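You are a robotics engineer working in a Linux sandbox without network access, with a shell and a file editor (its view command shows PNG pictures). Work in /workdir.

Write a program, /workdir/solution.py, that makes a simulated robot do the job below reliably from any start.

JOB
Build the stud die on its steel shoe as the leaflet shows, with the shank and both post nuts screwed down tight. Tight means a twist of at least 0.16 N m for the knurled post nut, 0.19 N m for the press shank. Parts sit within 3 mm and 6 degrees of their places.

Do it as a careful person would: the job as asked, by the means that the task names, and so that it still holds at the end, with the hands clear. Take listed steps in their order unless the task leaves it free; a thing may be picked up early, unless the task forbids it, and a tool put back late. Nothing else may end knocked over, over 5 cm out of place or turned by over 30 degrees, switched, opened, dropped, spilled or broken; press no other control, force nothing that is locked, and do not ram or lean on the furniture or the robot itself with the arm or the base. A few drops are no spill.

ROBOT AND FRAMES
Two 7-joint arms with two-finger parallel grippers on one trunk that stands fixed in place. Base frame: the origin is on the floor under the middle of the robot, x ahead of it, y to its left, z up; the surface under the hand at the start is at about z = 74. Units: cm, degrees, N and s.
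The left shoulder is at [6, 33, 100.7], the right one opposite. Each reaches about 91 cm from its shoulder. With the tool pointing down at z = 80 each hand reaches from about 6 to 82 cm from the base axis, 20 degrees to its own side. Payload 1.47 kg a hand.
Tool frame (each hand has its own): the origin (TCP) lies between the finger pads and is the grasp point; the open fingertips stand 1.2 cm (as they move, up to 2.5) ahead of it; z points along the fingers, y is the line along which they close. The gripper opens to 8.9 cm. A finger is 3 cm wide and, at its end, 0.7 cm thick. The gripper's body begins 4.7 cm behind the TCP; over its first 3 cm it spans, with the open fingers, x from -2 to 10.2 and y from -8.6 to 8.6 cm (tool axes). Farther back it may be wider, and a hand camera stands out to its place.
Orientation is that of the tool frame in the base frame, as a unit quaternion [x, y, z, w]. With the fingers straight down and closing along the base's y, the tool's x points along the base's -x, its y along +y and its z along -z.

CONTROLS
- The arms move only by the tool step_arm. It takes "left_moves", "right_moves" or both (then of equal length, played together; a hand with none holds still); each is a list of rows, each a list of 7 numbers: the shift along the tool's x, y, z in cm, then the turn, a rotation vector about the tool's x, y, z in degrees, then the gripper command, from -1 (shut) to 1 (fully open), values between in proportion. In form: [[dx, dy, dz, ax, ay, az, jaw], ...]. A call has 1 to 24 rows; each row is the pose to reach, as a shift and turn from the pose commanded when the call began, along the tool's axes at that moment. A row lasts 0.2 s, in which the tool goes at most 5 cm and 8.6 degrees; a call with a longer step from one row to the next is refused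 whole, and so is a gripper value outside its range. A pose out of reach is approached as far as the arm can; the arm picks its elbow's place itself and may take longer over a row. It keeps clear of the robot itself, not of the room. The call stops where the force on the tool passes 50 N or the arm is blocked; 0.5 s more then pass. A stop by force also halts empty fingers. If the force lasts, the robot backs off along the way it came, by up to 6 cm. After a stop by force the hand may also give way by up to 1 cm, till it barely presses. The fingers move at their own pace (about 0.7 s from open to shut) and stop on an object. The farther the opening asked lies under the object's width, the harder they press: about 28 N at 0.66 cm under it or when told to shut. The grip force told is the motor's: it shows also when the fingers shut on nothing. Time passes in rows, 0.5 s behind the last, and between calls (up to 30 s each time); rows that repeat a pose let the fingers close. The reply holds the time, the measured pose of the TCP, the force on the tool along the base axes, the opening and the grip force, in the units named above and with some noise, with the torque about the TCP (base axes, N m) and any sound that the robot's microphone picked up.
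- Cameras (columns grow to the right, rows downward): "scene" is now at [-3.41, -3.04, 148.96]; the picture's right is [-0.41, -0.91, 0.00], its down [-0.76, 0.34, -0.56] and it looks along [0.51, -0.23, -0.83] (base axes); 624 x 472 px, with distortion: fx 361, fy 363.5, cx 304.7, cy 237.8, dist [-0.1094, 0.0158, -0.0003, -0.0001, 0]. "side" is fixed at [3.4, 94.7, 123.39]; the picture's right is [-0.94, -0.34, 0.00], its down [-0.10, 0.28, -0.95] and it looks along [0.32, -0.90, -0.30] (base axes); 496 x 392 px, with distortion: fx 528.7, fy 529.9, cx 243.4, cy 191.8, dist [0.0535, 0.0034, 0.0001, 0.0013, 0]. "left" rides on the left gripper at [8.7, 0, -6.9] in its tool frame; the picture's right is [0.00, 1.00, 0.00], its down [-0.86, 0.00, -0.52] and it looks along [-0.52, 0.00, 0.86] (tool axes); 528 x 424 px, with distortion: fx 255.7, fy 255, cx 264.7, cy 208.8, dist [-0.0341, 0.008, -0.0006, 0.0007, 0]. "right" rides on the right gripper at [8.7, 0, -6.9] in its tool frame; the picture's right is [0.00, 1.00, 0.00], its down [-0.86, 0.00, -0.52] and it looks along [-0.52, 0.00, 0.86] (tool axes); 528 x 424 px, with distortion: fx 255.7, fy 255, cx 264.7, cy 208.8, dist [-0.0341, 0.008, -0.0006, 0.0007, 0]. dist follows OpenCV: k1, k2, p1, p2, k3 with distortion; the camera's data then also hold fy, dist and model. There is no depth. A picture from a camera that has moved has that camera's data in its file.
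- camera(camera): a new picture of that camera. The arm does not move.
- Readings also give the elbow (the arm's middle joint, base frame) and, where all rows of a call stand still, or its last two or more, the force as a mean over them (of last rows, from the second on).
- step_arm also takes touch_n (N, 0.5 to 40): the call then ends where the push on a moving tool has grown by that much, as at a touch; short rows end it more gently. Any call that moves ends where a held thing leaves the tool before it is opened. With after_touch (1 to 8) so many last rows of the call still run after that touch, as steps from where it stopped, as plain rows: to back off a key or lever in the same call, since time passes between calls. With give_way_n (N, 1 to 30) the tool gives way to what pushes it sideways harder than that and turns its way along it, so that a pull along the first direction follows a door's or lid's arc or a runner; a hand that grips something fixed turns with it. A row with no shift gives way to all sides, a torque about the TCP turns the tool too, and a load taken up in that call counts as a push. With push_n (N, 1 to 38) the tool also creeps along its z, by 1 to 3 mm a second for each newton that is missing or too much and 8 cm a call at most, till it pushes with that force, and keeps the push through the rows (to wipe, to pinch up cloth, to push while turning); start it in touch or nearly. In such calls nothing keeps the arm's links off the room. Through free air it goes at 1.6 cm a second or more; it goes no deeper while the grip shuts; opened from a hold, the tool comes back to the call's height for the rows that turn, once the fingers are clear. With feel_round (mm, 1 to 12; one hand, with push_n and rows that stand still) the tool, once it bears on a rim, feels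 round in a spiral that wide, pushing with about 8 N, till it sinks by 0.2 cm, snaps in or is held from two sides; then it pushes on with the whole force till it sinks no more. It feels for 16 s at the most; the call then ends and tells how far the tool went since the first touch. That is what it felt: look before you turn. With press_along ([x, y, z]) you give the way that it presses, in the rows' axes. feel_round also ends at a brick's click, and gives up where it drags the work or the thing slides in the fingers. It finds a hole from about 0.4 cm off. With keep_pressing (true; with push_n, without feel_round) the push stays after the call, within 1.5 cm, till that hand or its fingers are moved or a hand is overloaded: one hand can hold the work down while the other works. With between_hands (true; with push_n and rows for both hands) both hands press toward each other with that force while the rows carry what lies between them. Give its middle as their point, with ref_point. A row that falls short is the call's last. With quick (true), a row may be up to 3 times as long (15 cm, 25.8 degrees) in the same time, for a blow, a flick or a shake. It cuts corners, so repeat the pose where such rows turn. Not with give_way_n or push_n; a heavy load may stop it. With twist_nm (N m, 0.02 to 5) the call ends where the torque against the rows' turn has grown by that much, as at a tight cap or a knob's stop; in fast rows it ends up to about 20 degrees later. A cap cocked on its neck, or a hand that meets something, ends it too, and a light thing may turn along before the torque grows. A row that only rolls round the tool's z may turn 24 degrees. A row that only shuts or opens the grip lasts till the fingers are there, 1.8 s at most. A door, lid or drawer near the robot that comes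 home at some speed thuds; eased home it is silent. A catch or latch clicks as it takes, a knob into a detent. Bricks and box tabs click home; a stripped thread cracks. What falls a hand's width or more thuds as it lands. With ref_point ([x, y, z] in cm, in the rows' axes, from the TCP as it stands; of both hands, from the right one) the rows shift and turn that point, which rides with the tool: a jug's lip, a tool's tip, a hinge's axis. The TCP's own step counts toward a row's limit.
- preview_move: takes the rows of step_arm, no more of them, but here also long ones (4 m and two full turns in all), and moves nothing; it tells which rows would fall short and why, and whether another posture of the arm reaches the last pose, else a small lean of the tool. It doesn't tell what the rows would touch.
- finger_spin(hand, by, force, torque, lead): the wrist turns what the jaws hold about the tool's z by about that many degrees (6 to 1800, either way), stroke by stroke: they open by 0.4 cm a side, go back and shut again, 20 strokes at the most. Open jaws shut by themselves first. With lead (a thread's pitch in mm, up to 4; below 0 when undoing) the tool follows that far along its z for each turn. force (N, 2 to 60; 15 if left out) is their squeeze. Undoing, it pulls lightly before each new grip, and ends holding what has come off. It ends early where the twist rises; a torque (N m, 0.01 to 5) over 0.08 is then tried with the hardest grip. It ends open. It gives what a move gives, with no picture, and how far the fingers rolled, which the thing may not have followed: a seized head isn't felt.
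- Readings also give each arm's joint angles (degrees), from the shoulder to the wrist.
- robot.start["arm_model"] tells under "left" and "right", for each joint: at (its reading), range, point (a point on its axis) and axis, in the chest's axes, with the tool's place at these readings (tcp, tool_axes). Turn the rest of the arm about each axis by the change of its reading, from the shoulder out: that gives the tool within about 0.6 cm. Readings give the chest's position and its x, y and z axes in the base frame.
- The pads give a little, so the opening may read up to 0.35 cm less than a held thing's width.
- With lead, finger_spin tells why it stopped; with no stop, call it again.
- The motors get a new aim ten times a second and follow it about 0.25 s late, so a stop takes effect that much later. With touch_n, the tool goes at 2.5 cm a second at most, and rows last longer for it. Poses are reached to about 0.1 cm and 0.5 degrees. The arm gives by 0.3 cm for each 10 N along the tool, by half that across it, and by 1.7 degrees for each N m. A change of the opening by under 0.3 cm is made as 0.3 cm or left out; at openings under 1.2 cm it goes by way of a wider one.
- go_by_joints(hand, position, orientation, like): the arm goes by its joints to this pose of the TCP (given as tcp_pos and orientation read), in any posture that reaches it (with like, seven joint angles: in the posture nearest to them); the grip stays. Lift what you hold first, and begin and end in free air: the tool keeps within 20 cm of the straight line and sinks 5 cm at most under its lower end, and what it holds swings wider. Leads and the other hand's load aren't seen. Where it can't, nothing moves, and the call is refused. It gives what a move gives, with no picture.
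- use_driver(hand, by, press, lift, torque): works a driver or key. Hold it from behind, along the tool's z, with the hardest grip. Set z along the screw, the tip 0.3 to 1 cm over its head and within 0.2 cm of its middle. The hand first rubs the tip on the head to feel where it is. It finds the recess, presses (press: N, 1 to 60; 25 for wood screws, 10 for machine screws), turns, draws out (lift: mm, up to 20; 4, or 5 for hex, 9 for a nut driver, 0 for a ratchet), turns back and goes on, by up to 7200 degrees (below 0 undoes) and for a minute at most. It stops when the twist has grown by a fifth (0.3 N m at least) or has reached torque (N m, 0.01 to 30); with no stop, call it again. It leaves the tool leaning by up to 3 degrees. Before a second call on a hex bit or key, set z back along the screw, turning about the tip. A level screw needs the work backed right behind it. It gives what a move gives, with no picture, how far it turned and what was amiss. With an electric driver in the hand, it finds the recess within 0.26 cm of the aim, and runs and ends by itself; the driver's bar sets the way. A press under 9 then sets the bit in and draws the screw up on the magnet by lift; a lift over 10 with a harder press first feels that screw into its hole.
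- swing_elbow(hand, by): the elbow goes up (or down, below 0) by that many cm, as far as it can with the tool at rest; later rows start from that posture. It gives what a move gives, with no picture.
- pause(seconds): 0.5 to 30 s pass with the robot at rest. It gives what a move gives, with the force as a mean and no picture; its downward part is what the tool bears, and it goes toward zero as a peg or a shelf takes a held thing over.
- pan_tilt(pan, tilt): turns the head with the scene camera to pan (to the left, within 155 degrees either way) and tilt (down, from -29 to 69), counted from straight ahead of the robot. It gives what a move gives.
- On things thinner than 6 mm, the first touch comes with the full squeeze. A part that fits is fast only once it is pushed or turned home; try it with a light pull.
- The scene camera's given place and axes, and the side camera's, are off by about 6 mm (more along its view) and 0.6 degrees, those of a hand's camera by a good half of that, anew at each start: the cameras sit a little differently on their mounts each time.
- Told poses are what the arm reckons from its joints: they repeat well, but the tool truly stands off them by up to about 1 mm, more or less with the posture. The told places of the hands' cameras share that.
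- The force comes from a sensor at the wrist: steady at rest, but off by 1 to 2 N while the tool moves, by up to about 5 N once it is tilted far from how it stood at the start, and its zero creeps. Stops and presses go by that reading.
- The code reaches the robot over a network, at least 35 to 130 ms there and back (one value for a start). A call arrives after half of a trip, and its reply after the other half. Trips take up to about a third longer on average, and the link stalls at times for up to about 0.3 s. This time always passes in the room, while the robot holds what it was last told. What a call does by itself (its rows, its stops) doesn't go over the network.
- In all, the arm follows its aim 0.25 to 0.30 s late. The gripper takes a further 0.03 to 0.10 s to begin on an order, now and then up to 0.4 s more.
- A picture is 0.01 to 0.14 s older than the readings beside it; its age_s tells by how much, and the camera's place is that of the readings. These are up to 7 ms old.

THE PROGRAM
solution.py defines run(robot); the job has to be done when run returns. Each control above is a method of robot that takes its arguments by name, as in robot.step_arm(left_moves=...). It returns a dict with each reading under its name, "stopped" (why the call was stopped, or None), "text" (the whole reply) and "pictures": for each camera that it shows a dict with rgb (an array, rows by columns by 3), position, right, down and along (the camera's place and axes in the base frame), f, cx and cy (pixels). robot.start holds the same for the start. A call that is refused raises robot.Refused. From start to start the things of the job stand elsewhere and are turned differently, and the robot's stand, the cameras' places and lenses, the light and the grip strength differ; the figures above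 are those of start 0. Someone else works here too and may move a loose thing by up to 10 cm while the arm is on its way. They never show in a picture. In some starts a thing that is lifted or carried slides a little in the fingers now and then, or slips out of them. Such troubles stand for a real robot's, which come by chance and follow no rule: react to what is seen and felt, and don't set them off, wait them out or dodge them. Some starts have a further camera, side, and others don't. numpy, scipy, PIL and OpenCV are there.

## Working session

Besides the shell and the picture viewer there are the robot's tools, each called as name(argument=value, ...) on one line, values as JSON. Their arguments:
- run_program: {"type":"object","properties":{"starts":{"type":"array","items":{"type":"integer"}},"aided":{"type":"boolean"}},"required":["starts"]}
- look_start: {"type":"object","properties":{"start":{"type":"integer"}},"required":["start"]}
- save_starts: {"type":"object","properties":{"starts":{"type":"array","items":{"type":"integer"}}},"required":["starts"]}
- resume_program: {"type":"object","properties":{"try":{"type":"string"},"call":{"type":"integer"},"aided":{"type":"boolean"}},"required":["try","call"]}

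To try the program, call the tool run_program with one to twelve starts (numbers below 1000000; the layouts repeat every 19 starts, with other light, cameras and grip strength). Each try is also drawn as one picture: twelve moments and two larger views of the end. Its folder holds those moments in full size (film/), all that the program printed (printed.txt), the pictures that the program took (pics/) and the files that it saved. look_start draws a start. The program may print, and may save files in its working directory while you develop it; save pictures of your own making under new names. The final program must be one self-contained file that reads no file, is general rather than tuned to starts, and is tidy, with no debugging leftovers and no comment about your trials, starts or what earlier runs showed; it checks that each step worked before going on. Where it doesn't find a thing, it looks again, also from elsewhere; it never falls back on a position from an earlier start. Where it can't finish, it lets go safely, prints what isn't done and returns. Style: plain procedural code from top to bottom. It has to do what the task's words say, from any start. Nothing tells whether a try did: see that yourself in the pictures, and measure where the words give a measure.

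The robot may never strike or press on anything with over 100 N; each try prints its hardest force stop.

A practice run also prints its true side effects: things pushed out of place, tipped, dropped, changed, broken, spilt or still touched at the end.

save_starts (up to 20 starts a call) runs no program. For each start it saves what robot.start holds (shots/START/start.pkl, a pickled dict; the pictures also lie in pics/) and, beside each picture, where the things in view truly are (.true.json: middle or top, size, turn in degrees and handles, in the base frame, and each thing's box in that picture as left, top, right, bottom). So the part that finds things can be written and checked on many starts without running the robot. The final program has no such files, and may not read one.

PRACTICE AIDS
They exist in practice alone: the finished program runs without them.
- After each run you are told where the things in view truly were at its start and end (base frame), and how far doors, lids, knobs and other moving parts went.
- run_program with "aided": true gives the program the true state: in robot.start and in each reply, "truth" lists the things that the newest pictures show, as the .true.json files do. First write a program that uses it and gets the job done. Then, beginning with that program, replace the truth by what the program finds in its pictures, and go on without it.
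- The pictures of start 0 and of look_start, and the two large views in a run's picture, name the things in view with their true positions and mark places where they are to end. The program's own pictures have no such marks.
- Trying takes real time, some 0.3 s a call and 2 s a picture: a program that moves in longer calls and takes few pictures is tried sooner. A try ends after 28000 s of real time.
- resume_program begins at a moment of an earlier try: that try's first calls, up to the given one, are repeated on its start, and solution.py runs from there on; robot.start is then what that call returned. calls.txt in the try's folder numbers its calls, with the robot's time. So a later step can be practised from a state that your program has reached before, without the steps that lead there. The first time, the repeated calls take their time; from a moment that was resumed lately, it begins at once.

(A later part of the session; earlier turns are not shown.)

```bash
cd /workdir; cat src/c_shapes.py; sed -n 1,200p src/d_survey.py
```

```text
# ---------------------------------------------------------------- the parts

NOTHING = np.zeros((0, 6))


def flat(length, width, height, tint, depth=None, holes=()):
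    """A block that is long along x; depth is how far below its top the fingertips go."""
    return Record(edges=np.vstack([outline(length, width, height), *holes]), face=outline(length - 1.0, width - 1.0, height),
                  around=NOTHING, foot=NOTHING, round=False, length=length, width=width, height=height, tint=tint,
                  depth=depth, cell=0.2, yaws=np.arange(0, 180, 3.0))


def upright(width, height, tint, depth, rims, foot):
    """A round part that stands on end; rims and foot are the (radius, height) of its top's edges and its lowest edge."""
    outer, inner = rims[0][0], rims[-1][0]
    face = [(outer + inner) / 2] if len(rims) > 1 else [0.3 * outer, 0.55 * outer, 0.8 * outer]
    return Record(edges=np.vstack([ring(0, 0, z, radius) for radius, z in rims]), foot=ring(0, 0, foot[1], foot[0], 96)[34:63],
                  face=np.vstack([ring(0, 0, height, radius) for radius in face]), around=NOTHING,
                  round=True, length=width, width=width, height=height, tint=tint, depth=depth, cell=0.1, yaws=(0.0,))


def on_its_side(shape, lanes, steps=(), grooves=(), slope=0.0):
    """A round part that lies with its top toward x and raised by slope.

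    lanes tell where its outline, gleams and shades run along it, in radii from its axis; a mirroring
    part shows no outline. steps are the (radius, end) of its narrower lengths from the foot on, and
    grooves the places of lines across it.
    """
    half, (radii, ends) = shape.height / 2, zip(*steps, (shape.width / 2, shape.height))
    height, breadth, margin = (1.0, 0.8, 0.45) if 1 in lanes else (1.8, 0.45, 1.1)
    z = height * np.mean(radii)

    def along(share, beyond, inset):
        return [segment((start + inset - half, y, z), (end - inset - half, y, z), int(5 * (end - start)))
                for radius, start, end in zip(radii, (0, *ends), ends) for y in (share * radius + beyond) * np.array([1, -1])]

    def across(x, share):
        radius = radii[0 if x < 0 else -1]
        return segment((x, -share * radius, z), (x, share * radius, z), int(10 * radius))

    edges = [line for lane in lanes for line in along(lane, 0, 0.3)] + [across(x, breadth) for x in (-half, half, *grooves)]
    around = along(1, margin, 0.1) + [across(sign * (half + margin + 0.2), 1) for sign in (1, -1)]
    return Record(edges=np.vstack(edges), face=np.vstack(along(0.35, 0, 0.4)), around=np.vstack(around), round=False,
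                  length=shape.height, width=shape.width, height=shape.width, tint=shape.tint, slope=slope,
                  cell=0.15, yaws=np.arange(0, 360 if steps else 180, 10.0))


POCKETS = np.vstack([ring(0, 0, 2.39, 2.25)] + [ring(x, 0, 2.39, 1.305) for x in (4.6, -4.6)]
                    + [ring(x, y, 2.39, 0.685) for x in (3.8, -3.8) for y in (3.1, -3.1)])
SHOE = flat(22.6, 10.5, 2.4, "steel", holes=[POCKETS])
RACK = flat(16.0, 7.0, 1.8, "dark")
LEAFLET = Record(edges=segment((-21, 0, 0), (21, 0, 0), 100), tint="steel", around=NOTHING, cell=0.2, yaws=np.arange(-130, -50, 1.0),
                 face=np.vstack([segment((-21, y, 0), (21, y, 0), 100) for y in (0.4, 0.8)]))
SHAPES = {
    "punch plate": flat(21.6, 5.4, 1.3, "steel", 1.05, [ring(side * x, 0, 1.3, radius) for side in (1, -1)
                                                        for x, radius in ((8.8, 0.88), (4.6, 0.756), (2.5, 0.545))]),
    "keeper plate": flat(12.4, 4.4, 1.0, "red", 0.8, [ring(x, 0, 1.0, 0.54) for x in (-2.5, 0, 2.5)]),
    "die spring": upright(3.15, 4.5, "blue", 1.8, [(1.576, 4.46), (0.864, 4.46)], (1.575, 0.08)),
    "bronze pilot": upright(4.3, 3.2, "gold", 1.6, [(1.85, 3.2)], (2.15, 0.13)),
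    "post nut": upright(2.75, 1.2, "steel", 1.0, [(1.35, 1.24), (0.52, 1.19)], (1.375, 0.06)),
    "stop collar": upright(3.0, 2.5, "dark", 1.3, [(1.496, 2.44), (0.943, 2.5)], (1.5, 0.06)),
    "anvil": upright(2.4, 2.6, "steel", 1.0, [(1.1, 2.6), (0.54, 2.42)], (1.2, 0.05)),
    "shank": upright(2.5, 4.15, "steel", 1.6, [(1.1, 4.15)], (1.25, 0.05)),
    "headed dowel": upright(1.6, 4.2, "gold", 1.0, [(0.72, 4.2)], (0.5, 0.25)),
    "nest pin": upright(1.2, 3.4, "steel", 1.1, [(0.5, 3.2)], (0.6, 0.1)),
    "punch": upright(2.16, 4.9, "dark", 0.85, [(1.055, 4.9)], (0.45, 0.1)),
}
LYING = {kind: on_its_side(SHAPES[kind], **looks) for kind, looks in {
    "die spring": dict(lanes=(1,)), "bronze pilot": dict(lanes=(0.5, 1)), "stop collar": dict(lanes=(0.5, 1)),
    "anvil": dict(lanes=(0.4, 0.85)), "shank": dict(lanes=(0.4, 0.85), grooves=(-0.25, 0.25)),
    "nest pin": dict(lanes=(0.5, 0.7)), "headed dowel": dict(lanes=(1,), steps=[(0.5, 3.0)], slope=6.0),
    "punch": dict(lanes=(1,), steps=[(0.47, 1.1), (0.7, 3.9)], slope=8.0)}.items()}
INVERTED = {
    "bronze pilot": upright(4.3, 3.2, "gold", 1.6, [(2.08, 3.2)], (1.9, 0.05)),
    "anvil": upright(2.4, 2.6, "steel", 1.0, [(1.15, 2.6), (0.3, 2.6)], (1.2, 0.05)),
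    "shank": upright(2.5, 4.15, "steel", 1.6, [(1.2, 4.15), (0.5, 4.15)], (1.25, 0.05)),
    "nest pin": upright(1.2, 3.4, "steel", 1.1, [(0.55, 3.4)], (0.6, 0.3)),
    "headed dowel": upright(1.0, 4.2, "gold", 1.2, [(0.45, 4.2)], (0.8, 0.05)),
    "punch": upright(1.4, 4.9, "dark", 1.8, [(0.45, 4.9)], (1.08, 0.05)),
}
POSTURES = {"standing": SHAPES, "inverted": INVERTED, "lying": LYING}
HEADED = ("headed dowel", "punch")
RACKED = ("headed dowel", "nest pin", "punch")
SCREWED = ("shank", "post nut")
POST_TOP = 14.45
STUD_TOP = 4.3
FINGER_EDGES = np.vstack([samples * [1, side, 1, side, 1, side] for side in (1, -1) for samples in (
    segment((1.593, 4.95, 0.95), (1.593, 4.65, 0.95), 5), segment((0.9, 4.4, 0.99), (-1.2, 4.4, 0.99), 12),
    segment((-1.5, 4.452, 0.55), (-1.5, 4.452, -2.45), 20), segment((1.5, 5.212, -0.1), (1.5, 5.212, 0.75), 8),
    segment((1.5, 5.318, -2.25), (1.5, 5.3, -0.55), 14))])


def seats(kind, places, foot, mouth, base):
    """Where parts go: places along and across the base, the height of the part's foot when it is home,
    and the height at which the foot meets what takes it."""
    return [Record(kind=kind, along=along, across=across, foot=TABLE + foot, mouth=TABLE + mouth, base=base,
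                   part=None, visited=False, fast=kind not in SCREWED) for along, across in places]


def leaflet_steps():
    posts = [(8.8, 0), (-8.8, 0)]
    return (seats("anvil", [(4.6, 0), (-4.6, 0)], 1.3, 2.5, "pockets") + seats("bronze pilot", [(0, 0)], 1.3, 2.5, "pockets")
            + seats("nest pin", [(3.8, 3.1), (3.8, -3.1), (-3.8, 3.1), (-3.8, -3.1)], 1.3, 2.5, "pockets")
            + seats("stop collar", posts, 2.5, POST_TOP, "posts") + seats("die spring", posts, 5.0, POST_TOP, "posts")
            + seats("punch plate", [(0, 0)], 9.5, POST_TOP, "posts")
            + seats("punch", [(4.6, 0), (-4.6, 0)], 6.9, 10.8, "punch plate")
            + seats("keeper plate", [(0, 0)], 11.8, 13.8, "punch plate")
            + seats("headed dowel", [(2.5, 0), (-2.5, 0)], 9.8, 12.8, "keeper plate")
            + seats("shank", [(0, 0)], 12.7, 13.7, "keeper plate") + seats("post nut", posts, 13.3, POST_TOP, "posts"))


def own_point(thing, along, across, z):
    """A point given along and across a thing, at height z."""
    return at_height(thing.position + along * heading(thing.yaw) + across * heading(thing.yaw + 90), z)


def covers(thing, length, width, point):
    """Whether a point lies in a rectangle round a thing."""
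    offset = point - thing.position
    return abs(offset @ heading(thing.yaw)) < length / 2 and abs(offset @ heading(thing.yaw + 90)) < width / 2


def loose(kind, found, posture="standing", **states):
    """The record of a part that was found, or put, in a posture.

    looks is its shape as it is seen, and shape as it is gripped. A stray part has been moved, a perched one is stuck
    above its seat, and an askew one is in no sure posture. An unsettled one needs another look, and one that is not
    read may have its top and foot the other way round.
    """
    lying, inverted = posture == "lying", posture == "inverted"
    part = Record(kind=kind, position=found.position, yaw=found.yaw, score=found.score, lying=lying, inverted=inverted,
                  looks=POSTURES[posture][kind], shape=INVERTED[kind] if inverted else SHAPES[kind], turn=180.0 * inverted,
                  stray=False, perched=False, askew=False, unsettled=False, read=not lying or kind in HEADED)
    vars(part).update(states, origin=part)
    return part


def variant(part, **changes):
    """A part's record with some changes, which still has that part as its origin."""
    return Record(**{**vars(part), **changes})


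# ------------------------------------------------------- the room and its map

WORK_AREA = (26, 54)
MAP_CELL = 0.2
MAP_SIZE = (550, 800)
MARGINS = ((1.6, 0.0), (1.0, 0.3), (0.6, 0.8), (0.2, 2.5))


def map_cells(job, points):
    """The (column, row) of points in the height map."""
    cells = np.round((np.asarray(points)[..., :2] - job.corner) / MAP_CELL).astype(np.int32)
    return np.clip(cells, 0, np.array(MAP_SIZE, np.int32) - 1)


def map_places(job):
    """The x and y of all cells of the height map."""
    return np.meshgrid(*(job.corner[axis] + MAP_CELL * np.arange(MAP_SIZE[axis]) for axis in (0, 1)))


def paint(job, heights, thing, length, width, top):
    """Raises the map to top over a rectangle round a thing, or over a disc if width is None."""
    if width is None:
        border = ring(0, 0, 0, length / 2)[:, :2]
    else:
        border = np.array([[1, 1], [1, -1], [-1, -1], [-1, 1]]) * [length / 2, width / 2]
    mask = np.zeros(heights.shape, np.uint8)
    cv2.fillConvexPoly(mask, map_cells(job, [own_point(thing, x, y, 0) for x, y in border]), 1)
    heights[mask > 0] = np.maximum(heights[mask > 0], top)


def all_parts(job):
    return job.parts + [seat.part for seat in job.seats if seat.part]


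def height_map(job, parts, ground=TABLE):
    """The heights of the ground, the shoe, the rack and these parts."""
    heights = np.full(MAP_SIZE[::-1], ground, np.float32)
    paint(job, heights, job.shoe, 24.8, 11.2, TABLE + 2.5)
    paint(job, heights, job.rack, 17.5, 8.0, TABLE + RACK.height)
    for part in parts:
        looks = part.looks
        paint(job, heights, part, looks.length, None if looks.round else looks.width, part.position[2] + looks.height)
        if part.kind == "punch plate":
            paint(job, heights, part, 1.0, None, part.position[2] + STUD_TOP)
    return heights


def surfaces(job):
    """The heights of all that is flat enough for a fallen part to rest on."""
    return height_map(job, [part for part in all_parts(job) if not SHAPES[part.kind].round])


def chart_room(job, views):
    """Maps the table's edges, the wall, the leaflet and whatever else is not part of the job."""
    wood = evidence(views, TABLE, job.corner, MAP_SIZE, MAP_CELL, "wood")[..., 2]
    x, y = map_places(job)
    bare = cv2.erode((wood > 0.7).astype(np.uint8), np.ones((11, 11))) > 0
    job.front, job.wall = np.percentile(x[bare], 0.2) - 1.0, np.percentile(y[bare], 0.2) - 2.0
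    known = cv2.dilate(height_map(job, job.parts, 0), np.ones((15, 15))) > 0
    other = cv2.morphologyEx(((wood < 0.3) & ~known).astype(np.uint8), cv2.MORPH_OPEN, np.ones((5, 5))) > 0
    job.ground = np.where(other & (x > job.front + 2.0), TABLE + 5.0, TABLE).astype(np.float32)
    job.ground[y < job.wall] = TABLE + 100.0
    if job.leaflet:
        offsets = np.dstack([x, y]) - job.leaflet.position[:2]
        along, behind = offsets @ heading(job.leaflet.yaw)[:2], offsets @ heading(job.leaflet.yaw + 90)[:2]
        under = (np.abs(along) < 21.3) & (behind > 0) & (behind < 24)
        job.ground[under] = TABLE + np.minimum(0.8 + 1.8 * behind[under], 27.0)


def obstacles(job, without=None):
    """Height maps of all that is in the way, one for each margin, widened by it."""
    heights = height_map(job, [part for part in all_parts(job) if not without or part is not without.origin], job.ground)
    kernels = [cv2.getStructuringElement(cv2.MORPH_ELLIPSE, (2 * round(margin / MAP_CELL) + 1,) * 2) for margin, _ in MARGINS]
    return [cv2.dilate(heights, kernel) for kernel in kernels]


def gripper_points(opening, solid=False):
    """Points all over the gripper, its camera and the wrist, in the tool frame; solid fills the gap between the fingers."""
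    boxes = finger_boxes(opening) + [((-2.1, 2.75), (-5.6, 5.6), (-8.7, -4.42)), ((-3.3, 3.3), (-5.6, 5.6), (-12.0, -8.7)),
                                     ((-5.6, -2.1), (-2.2, 2.2), (-11.0, -7.5)), ((7.4, 11.1), (-2.2, 2.2), (-10.0, -6.1)),
                                     ((3.3, 11.1), (-2.2, 2.2), (-12.0, -9.7))]
    if solid:
        boxes.append(((-1.6, 1.6), (-opening / 2, opening / 2), (fingertip(opening),) * 2))
    return np.vstack([box_points(*box, 0.5) for box in boxes] + [box_points((-5, 5), (-5, 5), (-32, -12), 1.5)])


def crowding(job, maps, points, position, axes):
    """What it costs to have the tool's points at this pose: 0 with room to spare, infinite where they hit."""
    world = points @ axes.T + position
    column, row = map_cells(job, world).T
    low = world[world[:, 2] < TABLE + POST_TOP + 0.08]
    radius = np.where(low[:, 2] > TABLE + POST_TOP - 1.05, 0.5, 0.8)
    gap = min(np.min(np.linalg.norm(low[:, :2] - own_point(job.shoe, along, 0, 0)[:2], axis=1) - radius, initial=9.0)
              for along in (8.8, -8.8))
    for heights, (margin, cost) in zip(maps, MARGINS):
        if gap > margin and (world[:, 2] > heights[row, column] + 0.08).all():
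            return cost + 3.0 * max(1.2 - gap, 0.0)
    return np.inf


def airspace(job, hand):
    """A function that tells how high the TCP has to be at a stance for the hand and its load to clear everything."""
    heights = np.maximum(obstacles(job)[0], TABLE + 4.8)
    for along in (8.8, -8.8):
        paint(job, heights, Record(position=own_point(job.shoe, along, 0, 0), yaw=0), 4.8, None, TABLE + POST_TOP)
    grip = job.held
    if grip:
        load = (box_round(grip.part.shape, 0, 0.8) - 0.8 * UP) @ tool_axes(0, grip.lean) + grip.offset
        points = np.vstack([gripper_points(grip.width), load])
    else:
        points = np.vstack([gripper_points(opening, True) for opening in (2.0, 5.5, OPEN)])

    def clear_height(position, turn, tilt):
        offsets = points @ pose_of(hand, position, turn, tilt)[1].T
        column, row = map_cells(job, offsets + position).T
        return (heights[row, column] - offsets[:, 2]).max() + 0.6

    return clear_height


def path_over(job, hand, position, yaw, tilt):
    """Poses that take the tool over everything in the way; a load is carried no higher than is needed.

    Next to the wall, the tool does its turning before it sets out or once it has arrived.
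    """
    start, goal = stance(job, hand), (np.array(position, float), wrist_turn(hand, position, yaw), tilt)
    clear_height, routes = airspace(job, hand), []
    for corners in ([start, goal], [start, (start[0], *goal[1:]), goal], [start, (goal[0], *start[1:]), goal]):
        route = [start] + [each for pair in zip(corners, corners[1:]) for each in stances_between(hand, *pair, 3.0)]
        routes.append((route, np.array([clear_height(*each) for each in route])))
        if routes[-1][1].max() < HIGH + 3:
            break
    route, needs = min(routes, key=lambda option: (option[1] > HIGH + 3).sum())
    needs = np.minimum(maximum_filter1d(needs, 3), HIGH + 3)
    if not job.held:
        needs = np.maximum(needs, [place[2] for place, _, _ in route])
    needs[[0, -1]] = np.maximum(needs[[0, -1]], [start[0][2], goal[0][2]])
    steps = np.arange(len(route))
    heights = (needs - 3.0 * np.abs(steps[:, None] - steps)).max(1)
    above = [(within_reach(hand, at_height(place, z), turn, lean)[0], turn, lean) for (place, turn, lean), z in zip(route, heights)]
    return poses_through(hand, [start, above[0], *above, above[-1], goal])


def travel(job, hand, position, yaw, tilt, path=path_over):
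    """Takes the tool to a pose along a kind of path; where that would wind the arm up, it goes by the joints, high up."""
    poses = path(job, hand, position, yaw, tilt)
    if not winds_up(job, hand, poses):
        with suppress(OutOfReach):
            pass_through(job, hand, poses)
            return
    print("  unfold", hand, job.reading[hand + "_joint angles"], np.round(position), round(yaw), tilt)  # DEV
    rise(job, hand, HIGH + 3)
    with suppress(Trouble):
        unfold(job, hand, at_height(position, HIGH + 5), wrist_turn(hand, position, yaw), tilt)
    pass_through(job, hand, path(job, hand, position, yaw, tilt))


# -------------------------------------------------------------- the survey

def park(job, hand):
    """Takes an empty hand up and out of the other one's way."""
    rise(job, hand, HIGH)
    rest = np.array([30.0, job.shoe.position[1] - 33.0 if hand == "right" else 52.0, HIGH + 3])
    travel(job, hand, rest, bearing(hand, rest) - 180.0, 0, straight_path)


def call_on(job, hand):
    """Makes this the working hand."""
    if job.working != hand:
        park(job, job.working)
        job.working = hand


def look_from(job, hand, position, turn, tilt, path):
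    """A picture with the fingers wide open, from a stance or as near to it as the arm reaches."""
    call_on(job, hand)
    rise(job, hand, HIGH if path is straight_path else min(position[2], TABLE + POST_TOP + 4.0))
    job.opening[hand] = OPEN
    travel(job, hand, *within_reach(hand, position, turn, tilt), tilt, path)
    view = look(job, hand)
    view.stance = position, turn, tilt, path
    return view


def look_down(job, hand, spot, z=HIGH):
    """A picture of the table round a spot, from above everything that stands on it."""
    return look_from(job, hand, at_height(spot, z) - 6.0 * heading(bearing(hand, spot)), 0, 20, straight_path)


def look_round(job, hand, position):
    """Three pictures from all round a position of the tool, or from as far above it as is needed."""
    position = np.maximum(position, [-np.inf, job.wall + 15.0, 0])
    turns = (-110, 0, 110) if job.working != hand or stance(job, hand)[1] < 0 else (110, 0, -110)
    clear_height = airspace(job, hand)
    z = np.clip(max(clear_height(position, turn, 0) for turn in turns) + 1.5, position[2], HIGH + 3)
    return [look_from(job, hand, at_height(position, z), turn, 0, path_over) for turn in turns]


def find_shoe(job):
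    for hand in HANDS:
```

```bash
cd /workdir; sed -n 200,420p src/d_survey.py
```

```text
    for hand in HANDS:
        position, axes = job.aim[hand]
        follow(job, hand, straight_path(job, hand, at_height(position, 114.0), *attitude(axes)))
    unfold(job, "left", (30.0, 52.0, 112.0), 0, 0)
    unfold(job, "right", (44.0, -20.0, 112.0), 0, 20)
    for spot in ((52, -18), (40, -18), (66, -18), (52, -38), (52, 8)):
        shoe = search([look_down(job, "right", spot, 112.0)], SHOE, spot, (28, 36), yaws=np.arange(0, 180, 2.5))[0]
        if shoe.score > 0.58:
            return shoe
    raise Hopeless("the shoe was not found")


def calibrate(job, hand):
    """Finds how the camera sits on the gripper, from its fingers and from the shoe seen all round."""
    def model(numbers, view):
        pockets = placed(POCKETS, numbers[6:9], turned([numbers[9], numbers[10], 0]) @ turned([0, 0, numbers[11]]))
        return np.vstack([pockets, placed(FINGER_EDGES, view.position, view.axes)]), numbers[:6]

    call_on(job, hand)
    spread = [0.25, 0.25, 0.35, 0.3, 0.3, 0.3, 0.5, 0.5, 0.1, 0.2, 0.2, 1.0]
    for turns, needed in (((135, 45, -45, -135), 0.75), ((-110, -20, 70, 145), 0.65), ((120, 30, -60, -145), 0.55)):
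        travel(job, hand, *within_reach(hand, at_height(job.shoe.position, HIGH), turns[0], 0), 0, straight_path)
        views = []
        for turn, z in zip(turns, (TABLE + 20, TABLE + 26) * 2):
            glide(job, hand, *within_reach(hand, at_height(job.shoe.position, z), turn, 0), 0)
            views.append(look(job, hand))
        fits = [fit_edges(views, model, [0, 0, depth, 0, 0, 0, *job.shoe.position, 0, 0, job.shoe.yaw], spread,
                          (16, 11, 7, 5, 3, 2, 1.5), -1, True) for depth in (-0.5, 0.0, 0.5)]
        numbers, support = max(fits, key=lambda fit: fit[1])
        print("cal", hand, np.round(numbers, 2), round(support, 2))  # DEV
        if support > needed:
            job.mount[hand][:] = numbers[:6]
            job.shoe_for[hand] = Record(position=at_height(numbers[6:8], TABLE), yaw=numbers[11])
            return
    raise Hopeless("the %s camera could not be calibrated" % hand)


def sweep(job, hand):
    """Pictures of this hand's side of the table."""
    return [look_down(job, hand, job.shoe.position[:2] + (x, -MIRROR[hand] * y))
            for x, y in ((-8, 10), (10, 10), (12, 36), (-8, 36))]


def blank_leaflet(job, views):
    """Leaves the leaflet, with its drawings of the parts, out of the views."""
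    if job.leaflet:
        blank_out(views, np.array([own_point(job.leaflet, along, 0.5 * up, TABLE + 0.866 * up)
                                   for along in np.linspace(-21.2, 21.2, 15) for up in np.linspace(0, 30, 11)]))


def missing(job):
    """The kinds of which a part is neither fitted nor known to be anywhere."""
    return [kind for kind in SHAPES
            if sum(seat.kind == kind for seat in job.seats) > sum(part.kind == kind for part in all_parts(job))]


def laid_out(job, views, kind):
    """Yields what looks like a part of a kind as the parts are laid out, best first, where nothing else is."""
    posture = "lying" if kind == "shank" else "standing"
    area = (job.rack.position, 8, TABLE + 0.3) if kind in RACKED else (job.middle, WORK_AREA, TABLE)
    for found in search(views, POSTURES[posture][kind], *area, count=60):
        taken = [(job.shoe, 25.5, 12.0)] + [(job.rack, 18.0, 8.5)] * (kind not in RACKED)
        taken += [(part, part.looks.length + 1.5, part.looks.width + 1.5) for part in job.parts]
        if found.score > 0.45 and not any(covers(*place, found.position) for place in taken):
            yield loose(kind, found, posture)


def survey(job, views):
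    """Finds the leaflet, the rack and the parts, and maps the room."""
    job.corner, job.middle, job.table_views = job.shoe.position[:2] - (55, 75), job.shoe.position + [3, 0, 0], views
    leaflet = search(views, LEAFLET, job.shoe.position + [17, 0, 0], (14, 24))[0]
    job.leaflet = leaflet if leaflet.score > 0.6 else None
    blank_leaflet(job, views)
    job.rack = search(views, RACK, job.middle, WORK_AREA)[0]
    for kind in SHAPES:
        for part in laid_out(job, views, kind):
            if kind in missing(job):
                job.parts.append(part)
    print("survey", [(p.kind.split()[-1], int(100 * p.score)) for p in job.parts])  # DEV
    chart_room(job, views)


# ------------------------------------------- parts that were moved or have fallen

def new_edges(view, old):
    """For each pixel, how many edges near it an older view from about the same pose had not, and its weight."""
    plane = np.array([[1, 0, 0], [0, 1, 0], [0, 0, TABLE + 2.0], [0, 0, 1]])
    before = cv2.warpPerspective(old.layers, camera_matrix(old) @ plane @ np.linalg.inv(camera_matrix(view) @ plane),
                                 view.free.shape[::-1], flags=cv2.INTER_LINEAR | cv2.WARP_INVERSE_MAP)
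    now, then = (np.sqrt(sum((cv2.Sobel(layers[..., :3], -1, *order, scale=1 / 8) ** 2).sum(2) for order in ((1, 0), (0, 1))))
                 for layers in (view.layers, before))
    weight = cv2.erode(np.minimum(view.layers[..., 3], before[..., 3]), np.ones((5, 5)))
    fresh = np.clip((now - 1.3 * cv2.dilate(then, np.ones((3, 3))) - 0.01) / 0.03, 0, 1)
    return cv2.GaussianBlur(np.dstack([fresh * weight, weight]), (0, 0), 3.0)


def novelty(job, views, old_views):
    """A map of how much has newly appeared just over the surfaces, as a mean over views."""
    points, total = np.dstack([*map_places(job), surfaces(job) + 0.9]), np.zeros((*MAP_SIZE[::-1], 2), np.float32)
    for view, old in zip(views, old_views):
        pixels = project(view, points.reshape(-1, 3)).reshape(total.shape).astype(np.float32)
        total += cv2.remap(new_edges(view, old), pixels, None, cv2.INTER_LINEAR)
    return cv2.GaussianBlur(total[..., 0] / (total[..., 1] + 0.1), (0, 0), 3.5)


def newest_places(job, news):
    """The peaks of a novelty map that lie on the table and within reach: (position, strength), strongest first."""
    x, y = map_places(job)
    near = np.minimum(*(np.hypot(x - shoulder[0], y - shoulder[1]) for shoulder in SHOULDER.values())) < 80.0
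    news, places = news * (near & (x > job.front) & (y > job.wall)), []
    for _ in range(3 + len(missing(job))):
        row, column = np.unravel_index(news.argmax(), news.shape)
        places.append((np.array([x[row, column], y[row, column], TABLE]), news[row, column]))
        cv2.circle(news, (int(column), int(row)), int(3.5 / MAP_CELL), 0.0, -1)
    return places


def fit_standing(views, part):
    """Refines the place and height of a part that stands; gives the share of its edges that is seen."""
    def model(numbers, _):
        return placed(part.looks.edges, numbers[:3], turned([0, 0, numbers[3]])), None

    numbers, support = fit_edges(views, model, [*part.position, part.yaw], [0.1, 0.1, 0.2, 1.0])
    part.position, part.yaw = numbers[:3], numbers[3]
    return support


def appraise(job, views, kinds, place):
    """The part of one of these kinds, in any posture near a place, that the views show best."""
    heights, finds = surfaces(job), []
    column, row = map_cells(job, place)
    levels = np.unique(heights[max(row - 10, 0):row + 11, max(column - 10, 0):column + 11])
    in_the_open = cv2.dilate(obstacles(job)[0], np.ones((13, 13)))[row, column] == TABLE
    for kind, (posture, shapes), level in product(kinds, POSTURES.items(), levels):
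        span = 1.0 + 0.45 * max(SHAPES[kind].length, SHAPES[kind].height)
        hole = 1.5 if level < TABLE + 2.0 else 1.2
        for above in (-0.5, 0, 0.5, 1.0) if posture == "lying" else (-hole, -0.6, 0, 0.6):
            if kind in shapes and level + above >= TABLE and not (above and in_the_open):
                finds += [loose(kind, found, posture, stray=True, askew=above not in (0, -hole))
                          for found in search(views, shapes[kind], place, span, level + above, count=3)]
    finds = [part for part in finds if all(np.linalg.norm(other.position - part.position) > 1.0 for other in all_parts(job))]
    part = max(finds, key=lambda part: part.score)
    support = 0  # DEV
    if part.lying:
        part.askew |= part.score < 0.4
    else:
        floor, support = part.position[2], fit_standing(views, part)
        part.askew |= part.score < 0.5 or support < 0.42 or abs(part.position[2] - floor) > 0.35
        part.position = at_height(part.position, floor)
    print("  appraise", part.kind, "lying" if part.lying else "inverted" if part.inverted else "standing", "askew" * int(part.askew), np.round(part.position, 2), round(part.yaw), round(part.score, 2), round(support, 2), [round(max([p.score for p in finds if (p.lying, p.inverted) == key], default=0), 2) for key in ((0, 0), (0, 1), (1, 0))])  # DEV
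    return part


def identify(job, kinds, place):
    """Looks at a place from all round for a part of one of these kinds. After letdowns there, no posture counts as sure."""
    hand = min(HANDS, key=lambda hand: distance(place, SHOULDER[hand]) + 15.0 * (hand == "left"))
    column, row = map_cells(job, place)
    views = look_round(job, hand, at_height(place, surfaces(job)[row, column] + 12.0))
    blank_leaflet(job, views)
    views[-1].tag = "identify", kinds, place  # DEV
    part = appraise(job, views, kinds, place)
    part.sure = not part.askew
    part.askew |= sum(distance(letdown, part.position) < 1.5 for letdown in job.letdowns) > 1
    return part


def hunt(job, views, newest):
    """Looks closely at the places where missing parts may be, likeliest first, and lists what is there."""
    leads = [lead for lead in newest if lead[1] > 0.3]
    leads += [(part.position, 0.0) for part in job.struck_off[:-4:-1] if part.kind in missing(job)]
    leads += [(part.position, 0.0) for kind in missing(job) for part in islice(laid_out(job, views, kind), 1) if part.score > 0.55]
    leads += [lead for lead in newest if 0.12 < lead[1] <= 0.3]
    print("  leads", missing(job), [(np.round(p[:2], 1).tolist(), round(float(s), 2)) for p, s in leads])  # DEV
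    doubtful, visited = [], []
    for place, strength in leads:
        if missing(job) and all(distance(place, other) > 1.0 for other in visited):
            part = identify(job, missing(job), place)
            visited.append(place)
            if part.sure:
                job.parts.append(part)
            elif strength > 0.12:
                letdowns = sum(distance(letdown, part.position) < 1.5 for letdown in job.letdowns)
                doubtful.append((strength + part.score - 0.08 * letdowns, part))
    for merit, part in sorted(doubtful, key=lambda find: -find[0]):
        if merit > 0.5 and part.kind in missing(job):
            job.parts.append(part)


def survey_again(job, shift=(0, 0, 0)):
    """Takes the earlier pictures anew, strikes off the parts that are gone, and hunts for them where things have appeared."""
    die_views = [look_from(job, view.hand, *view.stance) for view in job.die_views]
    views = [look_from(job, view.hand, view.stance[0] + shift, *view.stance[1:]) for view in job.table_views]
    blank_leaflet(job, views + die_views)
    print("  again", [(p.kind.split()[-1], int(100 * p.score), int(100 * search(views, p.looks, p.position, 0.4, p.position[2], [p.yaw])[0].score)) for p in job.parts])  # DEV
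    for part in job.parts:
        score = search(views, part.looks, part.position, 0.4, part.position[2], [part.yaw])[0].score
        if part.stray or score < part.score - 0.15 and not any(shift):
            strike_off(job, part)
    for part in job.parts if any(shift) else ():
        blank_out(views, box_round(part.looks, 0.4) @ turned([0, 0, part.yaw]).T + part.position)
    die = np.vstack([box_points((-13.5, 13.5), (-6.5, 6.5), (0, 2.6), 99), box_points((-11, 11), (-3, 3), (0, 17), 99)])
    blank_out(views, die @ turned([0, 0, job.shoe.yaw]).T + job.shoe.position)
    news = np.maximum(novelty(job, views, job.table_views), novelty(job, die_views, job.die_views))
    hunt(job, views, newest_places(job, news))


def strike_off(job, part):
    job.parts = [other for other in job.parts if other is not part.origin]
    job.struck_off.append(part)
```

```bash
cd /workdir; sed -n 1,320p src/e_handle.py
```

```text
# ---------------------------------------------------------------- planning

HOVER = 7.0
TILTS = (0, 10, 20, 30)
ODD_TILTS = (-30, -15, 45)
STANDING_UP_TILT = 50
LAYING_DOWN_TILT = -40
THREAD_PITCH = 0.15
THREAD_LENGTH = 0.92
TIGHT = 0.3


def toppled(part):
    """How far a part's axis is from upright."""
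    return 90.0 - LYING[part.kind].slope if part.lying else 0.0


def foot_of(part):
    """The middle of the face that a part stands on, or would stand on."""
    if not part.lying:
        return part.position
    shape = SHAPES[part.kind]
    raised = shape.width / 2 - 0.77 * shape.height * np.cos(np.radians(toppled(part)))
    return part.position + raised * UP - shape.height / 2 * heading(part.yaw)


def grip_on(part, tilt, shift=0.0, sense=1):
    """How a tool with this tilt takes a part, with the pads' middle shifted along the tool's yaw.

    A lying part has its top toward the yaw (sense 1) or away from it (-1). In the result, offset is
    the part's foot in the tool frame, and lean is the tool's tilt at which the part is upright.
    """
    shape, axes = part.shape, tool_axes(0, tilt)
    corner = 1.6 * abs(np.sin(np.radians(tilt)))
    if part.lying:
        below = min(foot_of(part)[2] - part.position[2] - 0.2, 1.0)
        tips = np.array([sense * max(0.55 * shape.height, shape.height - 1.9) + shift, 0, corner - below])
    else:
        tips = np.array([shift, 0, max(shape.height - shape.depth, 0.2 + corner)])
    return Record(part=part, tilt=tilt, shift=shift, sense=sense, lean=tilt - sense * toppled(part), twist=0.0,
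                  offset=np.array([0, 0, fingertip(shape.width)]) - axes.T @ tips)


def best_yaw(job, maps, hand, foot, offset, tilt, yaws, points, headroom):
    """The cheapest (cost, yaw) at which the hand can have a part's foot here and headroom above; what was tried costs more."""
    best = np.inf, 0.0
    for yaw in yaws:
        axes = tool_axes(yaw, tilt)
        position = foot - axes @ offset
        turn = abs(wrist_turn(hand, position, yaw))
        if turn < 150 and all(reaches(hand, position + lift * UP, yaw, tilt) for lift in (0, headroom)):
            tries = sum(np.linalg.norm(place - position) < 0.7 and abs(wrap(angle - yaw)) < 25 for place, angle in job.tried)
            best = min(best, (crowding(job, maps, points, position, axes) + 0.6 * (turn / 150) ** 2 + 1.5 * tries, float(yaw)))
    return best


def yaws_for(shape, yaw):
    return np.arange(0, 360, 10.0) if shape.round else (yaw, yaw + 180.0)


def ways_with(job, grips):
    """The ways of picking a part up with any of these grips, by either hand, cheapest first."""
    maps, ways = obstacles(job, grips[0].part), []
    for grip in grips:
        part, shape = grip.part, grip.part.shape
        yaws = (part.yaw + 90 * (1 - grip.sense),) if part.lying else yaws_for(shape, part.yaw)
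        awkward = 0.08 * abs(grip.tilt) + abs(grip.shift) + part.askew * 1.5 * (shape.height - shape.depth)
        for tightness, gap in enumerate((2.4, 1.3, 0.7) if part.askew else (1.3, 0.7)):
            points = gripper_points(shape.width + gap, not part.perched)
            for hand in HANDS:
                cost, yaw = best_yaw(job, maps, hand, foot_of(part), grip.offset, grip.tilt, yaws, points, HOVER)
                if cost < np.inf:
                    cost += awkward + tightness + 0.6 * (hand == "left")
                    ways.append(Record(cost=cost, hand=hand, yaw=yaw, gap=gap, grip=grip))
    return sorted(ways, key=lambda way: way.cost)


def ways_to_take(job, part):
    """The ways of picking a part up as it stands or lies; awkward grips are tried where it is hemmed in."""
    senses = (1, -1) if part.lying else (1,)
    ways = ways_with(job, [grip_on(part, tilt, 0.0, sense) for tilt, sense in product(TILTS, senses)])
    if not ways or ways[0].cost > 3.0:
        shifts = (0.0, 0.9, -0.9) if part.shape.round else (0.0, 1.5, -1.5, 3.0, -3.0)
        ways = ways_with(job, [grip_on(part, *how) for how in product(TILTS + ODD_TILTS, shifts, senses)])
    return ways


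def ways_to_grab(job, part):
    """The ways of getting hold of a part just to shift it: as a plain block, across or end to end, and low down."""
    looks, grips = part.looks, []
    floor = max(part.position[2] - 0.8, TABLE)
    height = part.position[2] + looks.height - floor
    for turn, tips in product(range(0, 180, 30 if looks.round else 90), np.arange(0.2, height - 0.5 * looks.height, 0.4)):
        length, width = (looks.width, looks.length) if turn else (looks.length, looks.width)
        block = variant(part, shape=Record(length=length, width=width, height=height, depth=height - tips, round=False),
                        position=at_height(part.position, floor), yaw=part.yaw + turn, turn=turn, lying=False, askew=True)
        play = 1.35 if turn or looks.round else min(0.7 + length / 2, 3.0)
        if width < 6.0:
            grips += [grip_on(block, *how) for how in product((0, 15, 30, -15), np.linspace(-play, play, 7))]
    return ways_with(job, grips)


def base_of(job, seat, hand):
    """The thing that a seat belongs to, as this hand reckons its place."""
    if seat.base in SHAPES:
        return next(other.part for other in job.seats if other.kind == seat.base)
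    return job.shoe_for[hand]


def lowest_foot(seat, grip):
    """How low the part's foot can be taken before the fingers, or the palm on a post, would touch."""
    shape, axes = SHAPES[seat.kind], tool_axes(0, grip.lean)
    tcp_above_foot = -(axes @ grip.offset)[2]
    tips_above_foot = tcp_above_foot + axes[2, 2] * fingertip(shape.width) - 1.6 * abs(axes[2, 0])
    floor = TABLE + {"punch": 10.8, "headed dowel": 12.8}.get(seat.kind, 2.5)
    lowest = max(seat.foot, floor + 0.12 - tips_above_foot)
    return max(lowest, TABLE + POST_TOP - 4.15 - tcp_above_foot) if seat.base == "posts" else lowest


def way_to_seat(job, seat, hand, grip):
    """The cheapest (cost, yaw) for putting a part that is held like this on its seat."""
    shape, base = SHAPES[seat.kind], base_of(job, seat, hand)
    steepest = 0 if seat.kind in SCREWED else 20 if shape.round else 30
    if not 0 <= grip.lean <= steepest or shape.round and grip.shift:
        return np.inf, 0.0
    foot = own_point(base, seat.along, seat.across, lowest_foot(seat, grip))
    return best_yaw(job, obstacles(job, grip.part), hand, foot, grip.offset, grip.lean, yaws_for(shape, base.yaw),
                    gripper_points(shape.width + 0.7), seat.mouth + 2.0 - foot[2])


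def free_spots(job, part, near):
    """Places on the table with room round them and well away from its edge, the best first."""
    clear = (obstacles(job, part)[-1] < TABLE + 0.1).astype(np.uint8)
    room = (cv2.distanceTransform(clear, cv2.DIST_L2, 5) * MAP_CELL - part.looks.length / 2)[::10, ::10]
    x, y = (coordinate[::10, ::10] for coordinate in map_places(job))
    good = (room > 2.5) & (x > job.front + 5.0) & (y > job.wall + 5.0)
    spots = np.column_stack([x[good], y[good], np.full(good.sum(), TABLE)])
    costs = np.hypot(x - near[0], y - near[1]) - 5.0 * np.minimum(room, 6.0) - 2.0 * np.minimum(x - job.front, 12.0)
    return [spot for spot in spots[np.argsort(costs[good])] if 30 < distance(spot, SHOULDER["right"]) < 63]


def once_released(put):
    """What is known of a part that is let go where it has been put."""
    origin = put.origin
    lying = origin.lying if put.askew else put.lying
    posture = "lying" if lying else "inverted" if origin.inverted else "standing"
    return loose(put.kind, Record(position=put.position, yaw=put.yaw - put.turn, score=0.5), posture,
                 stray=True, read=origin.read, unsettled=put.askew or not (lying or origin.read))


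def way_to_table(job, hand, grip, lying):
    """Where a part that is held like this can be stood, or laid, so that the right hand can go on with it.

    Gives the part as it would be there and the tool's position, yaw and tilt, or None.
    """
    part = grip.part
    maps, points = obstacles(job, part), gripper_points(part.shape.width + 2.4)
    for spot, turn in product(free_spots(job, part, (part.position + job.shoe.position) / 2)[:200],
                              (0, 30, -30, 60, -60, 90, -90, 120, -120)):
        yaw = bearing(hand, spot) - 180.0 - turn
        put = variant(part, position=spot, yaw=yaw + 90 * (1 - grip.sense), lying=lying)
        tilt, after = grip.lean + grip.sense * toppled(put), once_released(put)
        later = grip_on(after, STANDING_UP_TILT if after.lying else LAYING_DOWN_TILT * after.inverted)
        later_yaws = [after.yaw] if after.lying else yaws_for(after.shape, after.yaw)
        if (best_yaw(job, maps, hand, foot_of(put), grip.offset, tilt, [yaw], points, HOVER)[0] < 0.5 and
                best_yaw(job, maps, "right", foot_of(after), later.offset, later.tilt, later_yaws, points, HOVER)[0] < 0.5):
            return after, foot_of(put) - tool_axes(yaw, tilt) @ grip.offset, yaw, tilt
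    return None


# ---------------------------------------------------------------- handling

def feel_toward(job, hand, position, yaw, tilt, force, stride=0.2):
    """Moves the tool slowly to a position, or until something pushes against it; tells whether it did."""
    poses = straight_path(job, hand, position, yaw, tilt, stride)
    return follow(job, hand, poses + poses[-1:], touch_n=force)


def set_jaws(job, hand, opening):
    job.opening[hand] = opening
    follow(job, hand, [job.aim[hand]] * 3)


def lift(job, hand, by):
    position, axes = job.aim[hand]
    glide(job, hand, position + by * UP, *attitude(axes), 2.0)


def check_held(job, hand):
    grip, opening = job.held, opening_of(job, hand)
    if opening < 0.6 or abs(opening - grip.width) > 0.35 and not grip.part.askew:
        raise Trouble("the %s is not in the fingers as it was taken" % grip.part.kind)


def measure(views, thing, edges, spread, reaches=(3, 2, 1.5)):
    """Refines a standing thing's place and yaw by its edges; gives the share of them that is seen."""
    def model(numbers, view):
        return placed(edges, at_height(numbers, thing.position[2]), turned([0, 0, numbers[2]])), None

    numbers, support = fit_edges(views, model, [*thing.position[:2], thing.yaw], [spread, spread, 6 * spread], reaches)
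    if support > 0.35:
        thing.position, thing.yaw = at_height(numbers, thing.position[2]), numbers[2]
    return support


def sight(view, part, span):
    """Looks for a part within span of where it should be; gives the find with its score."""
    shape = part.looks
    yaws = (0.0,) if shape.round else part.yaw + np.arange(-12, 12.1, 1.5)
    found = search([view], shape, part.position, span, part.position[2], yaws, 0.06)[0]
    found.support = 1.0 if part.lying else measure([view], found, shape.edges, 0.1)
    return found


def face_shade(view, centre, first, second):
    """How much darker than its rim the middle of a round end face is; first and second lie in the face."""
    shades = []
    for radii in ((0.1, 0.2, 0.3), (0.75, 0.85, 0.95)):
        circle = np.vstack([ring(0, 0, 0, radius, 24) for radius in radii])
        pixels = project(view, centre + circle[:, :1] * first + circle[:, 1:2] * second)
        shades.append(np.median(cv2.remap(view.layers, pixels[None].astype(np.float32), None, cv2.INTER_LINEAR)[..., :3].mean(2)))
    return shades[1] - shades[0]


def read_ends(job, part, ways):
    """Looks at one end of the lying shank and turns its yaw so that it points from the bored foot to the top."""
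    way = min(ways, key=lambda way: way.cost + 0.1 * way.grip.tilt)
    approach(job, way, 3.5)
    view = confirm_place(job, way)
    part.yaw += 90 * (1 - way.grip.sense)
    shade = face_shade(view, foot_of(part), heading(part.yaw + 90), UP)
    view.tag = "end", Record(**vars(part))  # DEV
    print("  end shade", round(shade, 2))  # DEV
    part.yaw, part.read = part.yaw + 180.0 * (shade < 0.3), True


def let_down(job, part, message):
    """Strikes off a part that could not be had where it was taken to be, and gives the trouble that this is."""
    strike_off(job, part)
    job.letdowns.append(part.position)
    return Trouble("the %s %s" % (part.kind, message))


def approach(job, way, height):
    """Brings the open fingers to a height over their grip."""
    grip = way.grip
    call_on(job, way.hand)
    job.opening[way.hand] = grip.part.shape.width + way.gap
    travel(job, way.hand, foot_of(grip.part) - tool_axes(way.yaw, grip.tilt) @ grip.offset + height * UP, way.yaw, grip.tilt)


def confirm_place(job, way):
    """Corrects the place of the part below the fingers by a picture, which it gives."""
    part, view = way.grip.part, look(job, way.hand)
    found = sight(view, part, 1.6 if part.looks.round else 3.0)
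    print("  sight", part.kind, way.hand, way.grip.tilt, way.grip.shift, round(way.yaw), round(way.cost, 1), round(found.score, 2), round(found.support, 2), np.round(found.position - part.position, 2)[:2], round(found.yaw - part.yaw, 1))  # DEV
    view.tag = "sight", Record(**vars(part)), found  # DEV
    if found.score < (0.28 if part.lying else min(0.45, 0.6 * part.score)) or distance(found.position, part.position) > 0.9:
        raise let_down(job, part, "is not where it was")
    if not part.looks.round:
        way.yaw += found.yaw - part.yaw
    part.position, part.yaw = found.position, found.yaw
    return view


def close_on(job, way):
    """Looks at a part from close by and grips it."""
    hand, grip, part = way.hand, way.grip, way.grip.part
    job.tried.append((foot_of(part) - tool_axes(way.yaw, grip.tilt) @ grip.offset, way.yaw))
    approach(job, way, HOVER)
    if not part.askew:
        confirm_place(job, way)
    else: print("  grab", part.kind, hand, grip.tilt, round(grip.shift, 2), "turn", part.turn, "gap", way.gap, "tips", round(part.shape.height - part.shape.depth, 1), np.round(part.position, 1), round(way.yaw), round(way.cost, 1))  # DEV
    axes, opening = tool_axes(way.yaw, grip.tilt), job.opening[hand]
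    position = foot_of(part) - axes @ grip.offset
    glide(job, hand, position + 4.5 * UP, way.yaw, grip.tilt, 2.5)
    touched = feel_toward(job, hand, position, way.yaw, grip.tilt, 4.0, 0.45)
    print("  down", np.round(axes.T @ (tcp(job, hand) - position), 2), job.reading["stopped"])  # DEV
    if touched and tcp(job, hand)[2] > position[2] + 0.25:
        raise let_down(job, part, "is in the way of the fingers")
    grip.offset, grip.pose = axes.T @ (foot_of(part) - tcp(job, hand)) * [1, 0, 1], (position, way.yaw, grip.tilt)
    set_jaws(job, hand, 0.0)
    grip.width = opening_of(job, hand)
    print("  grip", grip.width, np.round(grip.offset, 2), job.reading[hand + "_ft_force"], job.reading[hand + "_joint angles"])  # DEV
    if not (grip.width > 0.6 if part.askew else -0.45 < grip.width - part.shape.width < 0.25):
        set_jaws(job, hand, max(opening, grip.width + 0.5))
        raise let_down(job, part, "was not gripped")
    job.held = grip
    strike_off(job, part)


def take(job, way):
    """Grips a part and lifts it, unless it is stuck."""
    close_on(job, way)
    if feel_toward(job, way.hand, job.aim[way.hand][0] + 3.0 * UP, way.yaw, way.grip.tilt, 20.0, 0.5):
        let_go(job, way.hand)
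        raise let_down(job, way.grip.part, "does not come up")
    check_held(job, way.hand)


def measure_held(job, view):
    """Corrects the grip by how the held part is seen to sit in the fingers; it may have slid down or swung in them."""
    grip = job.held
    shape, level = SHAPES[grip.part.kind], tool_axes(0, grip.lean).T

    def model(numbers, _):
        foot = view.position + view.axes @ (grip.offset + level @ numbers[:3])
        return placed(np.vstack([shape.edges, shape.foot]), foot, view.axes @ level @ turned([0, *numbers[3:]])), None

    fits = []
    for slide in (0.0, 0.3, 0.55, 0.8):
        spread = ([0.05, 0.03, 0.15] if slide else [0.12, 0.03, 0.03]) + ([1.5, 1e-3] if shape.round else [0.3, 0.3])
        numbers, support = fit_edges([view], model, [0, 0, -slide, 0, 0], spread, (4, 3, 2, 1.5))
        fits.append((support - 0.17 * bool(slide), numbers))
    support, numbers = max(fits, key=lambda fit: fit[0])
    print("  held", np.round(numbers[:3], 2), np.round(numbers[3:], 2), [round(f[0], 2) for f in fits])  # DEV
    view.tag = "held", grip.part.kind, model(numbers, 0)[0], model(np.zeros(5), 0)[0]  # DEV
    if support > (0.3 if numbers[2] < -0.2 else 0.4):
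        grip.offset, grip.twist = grip.offset + level @ numbers[:3], numbers[4]
        if abs(numbers[3]) > 2.5:
```

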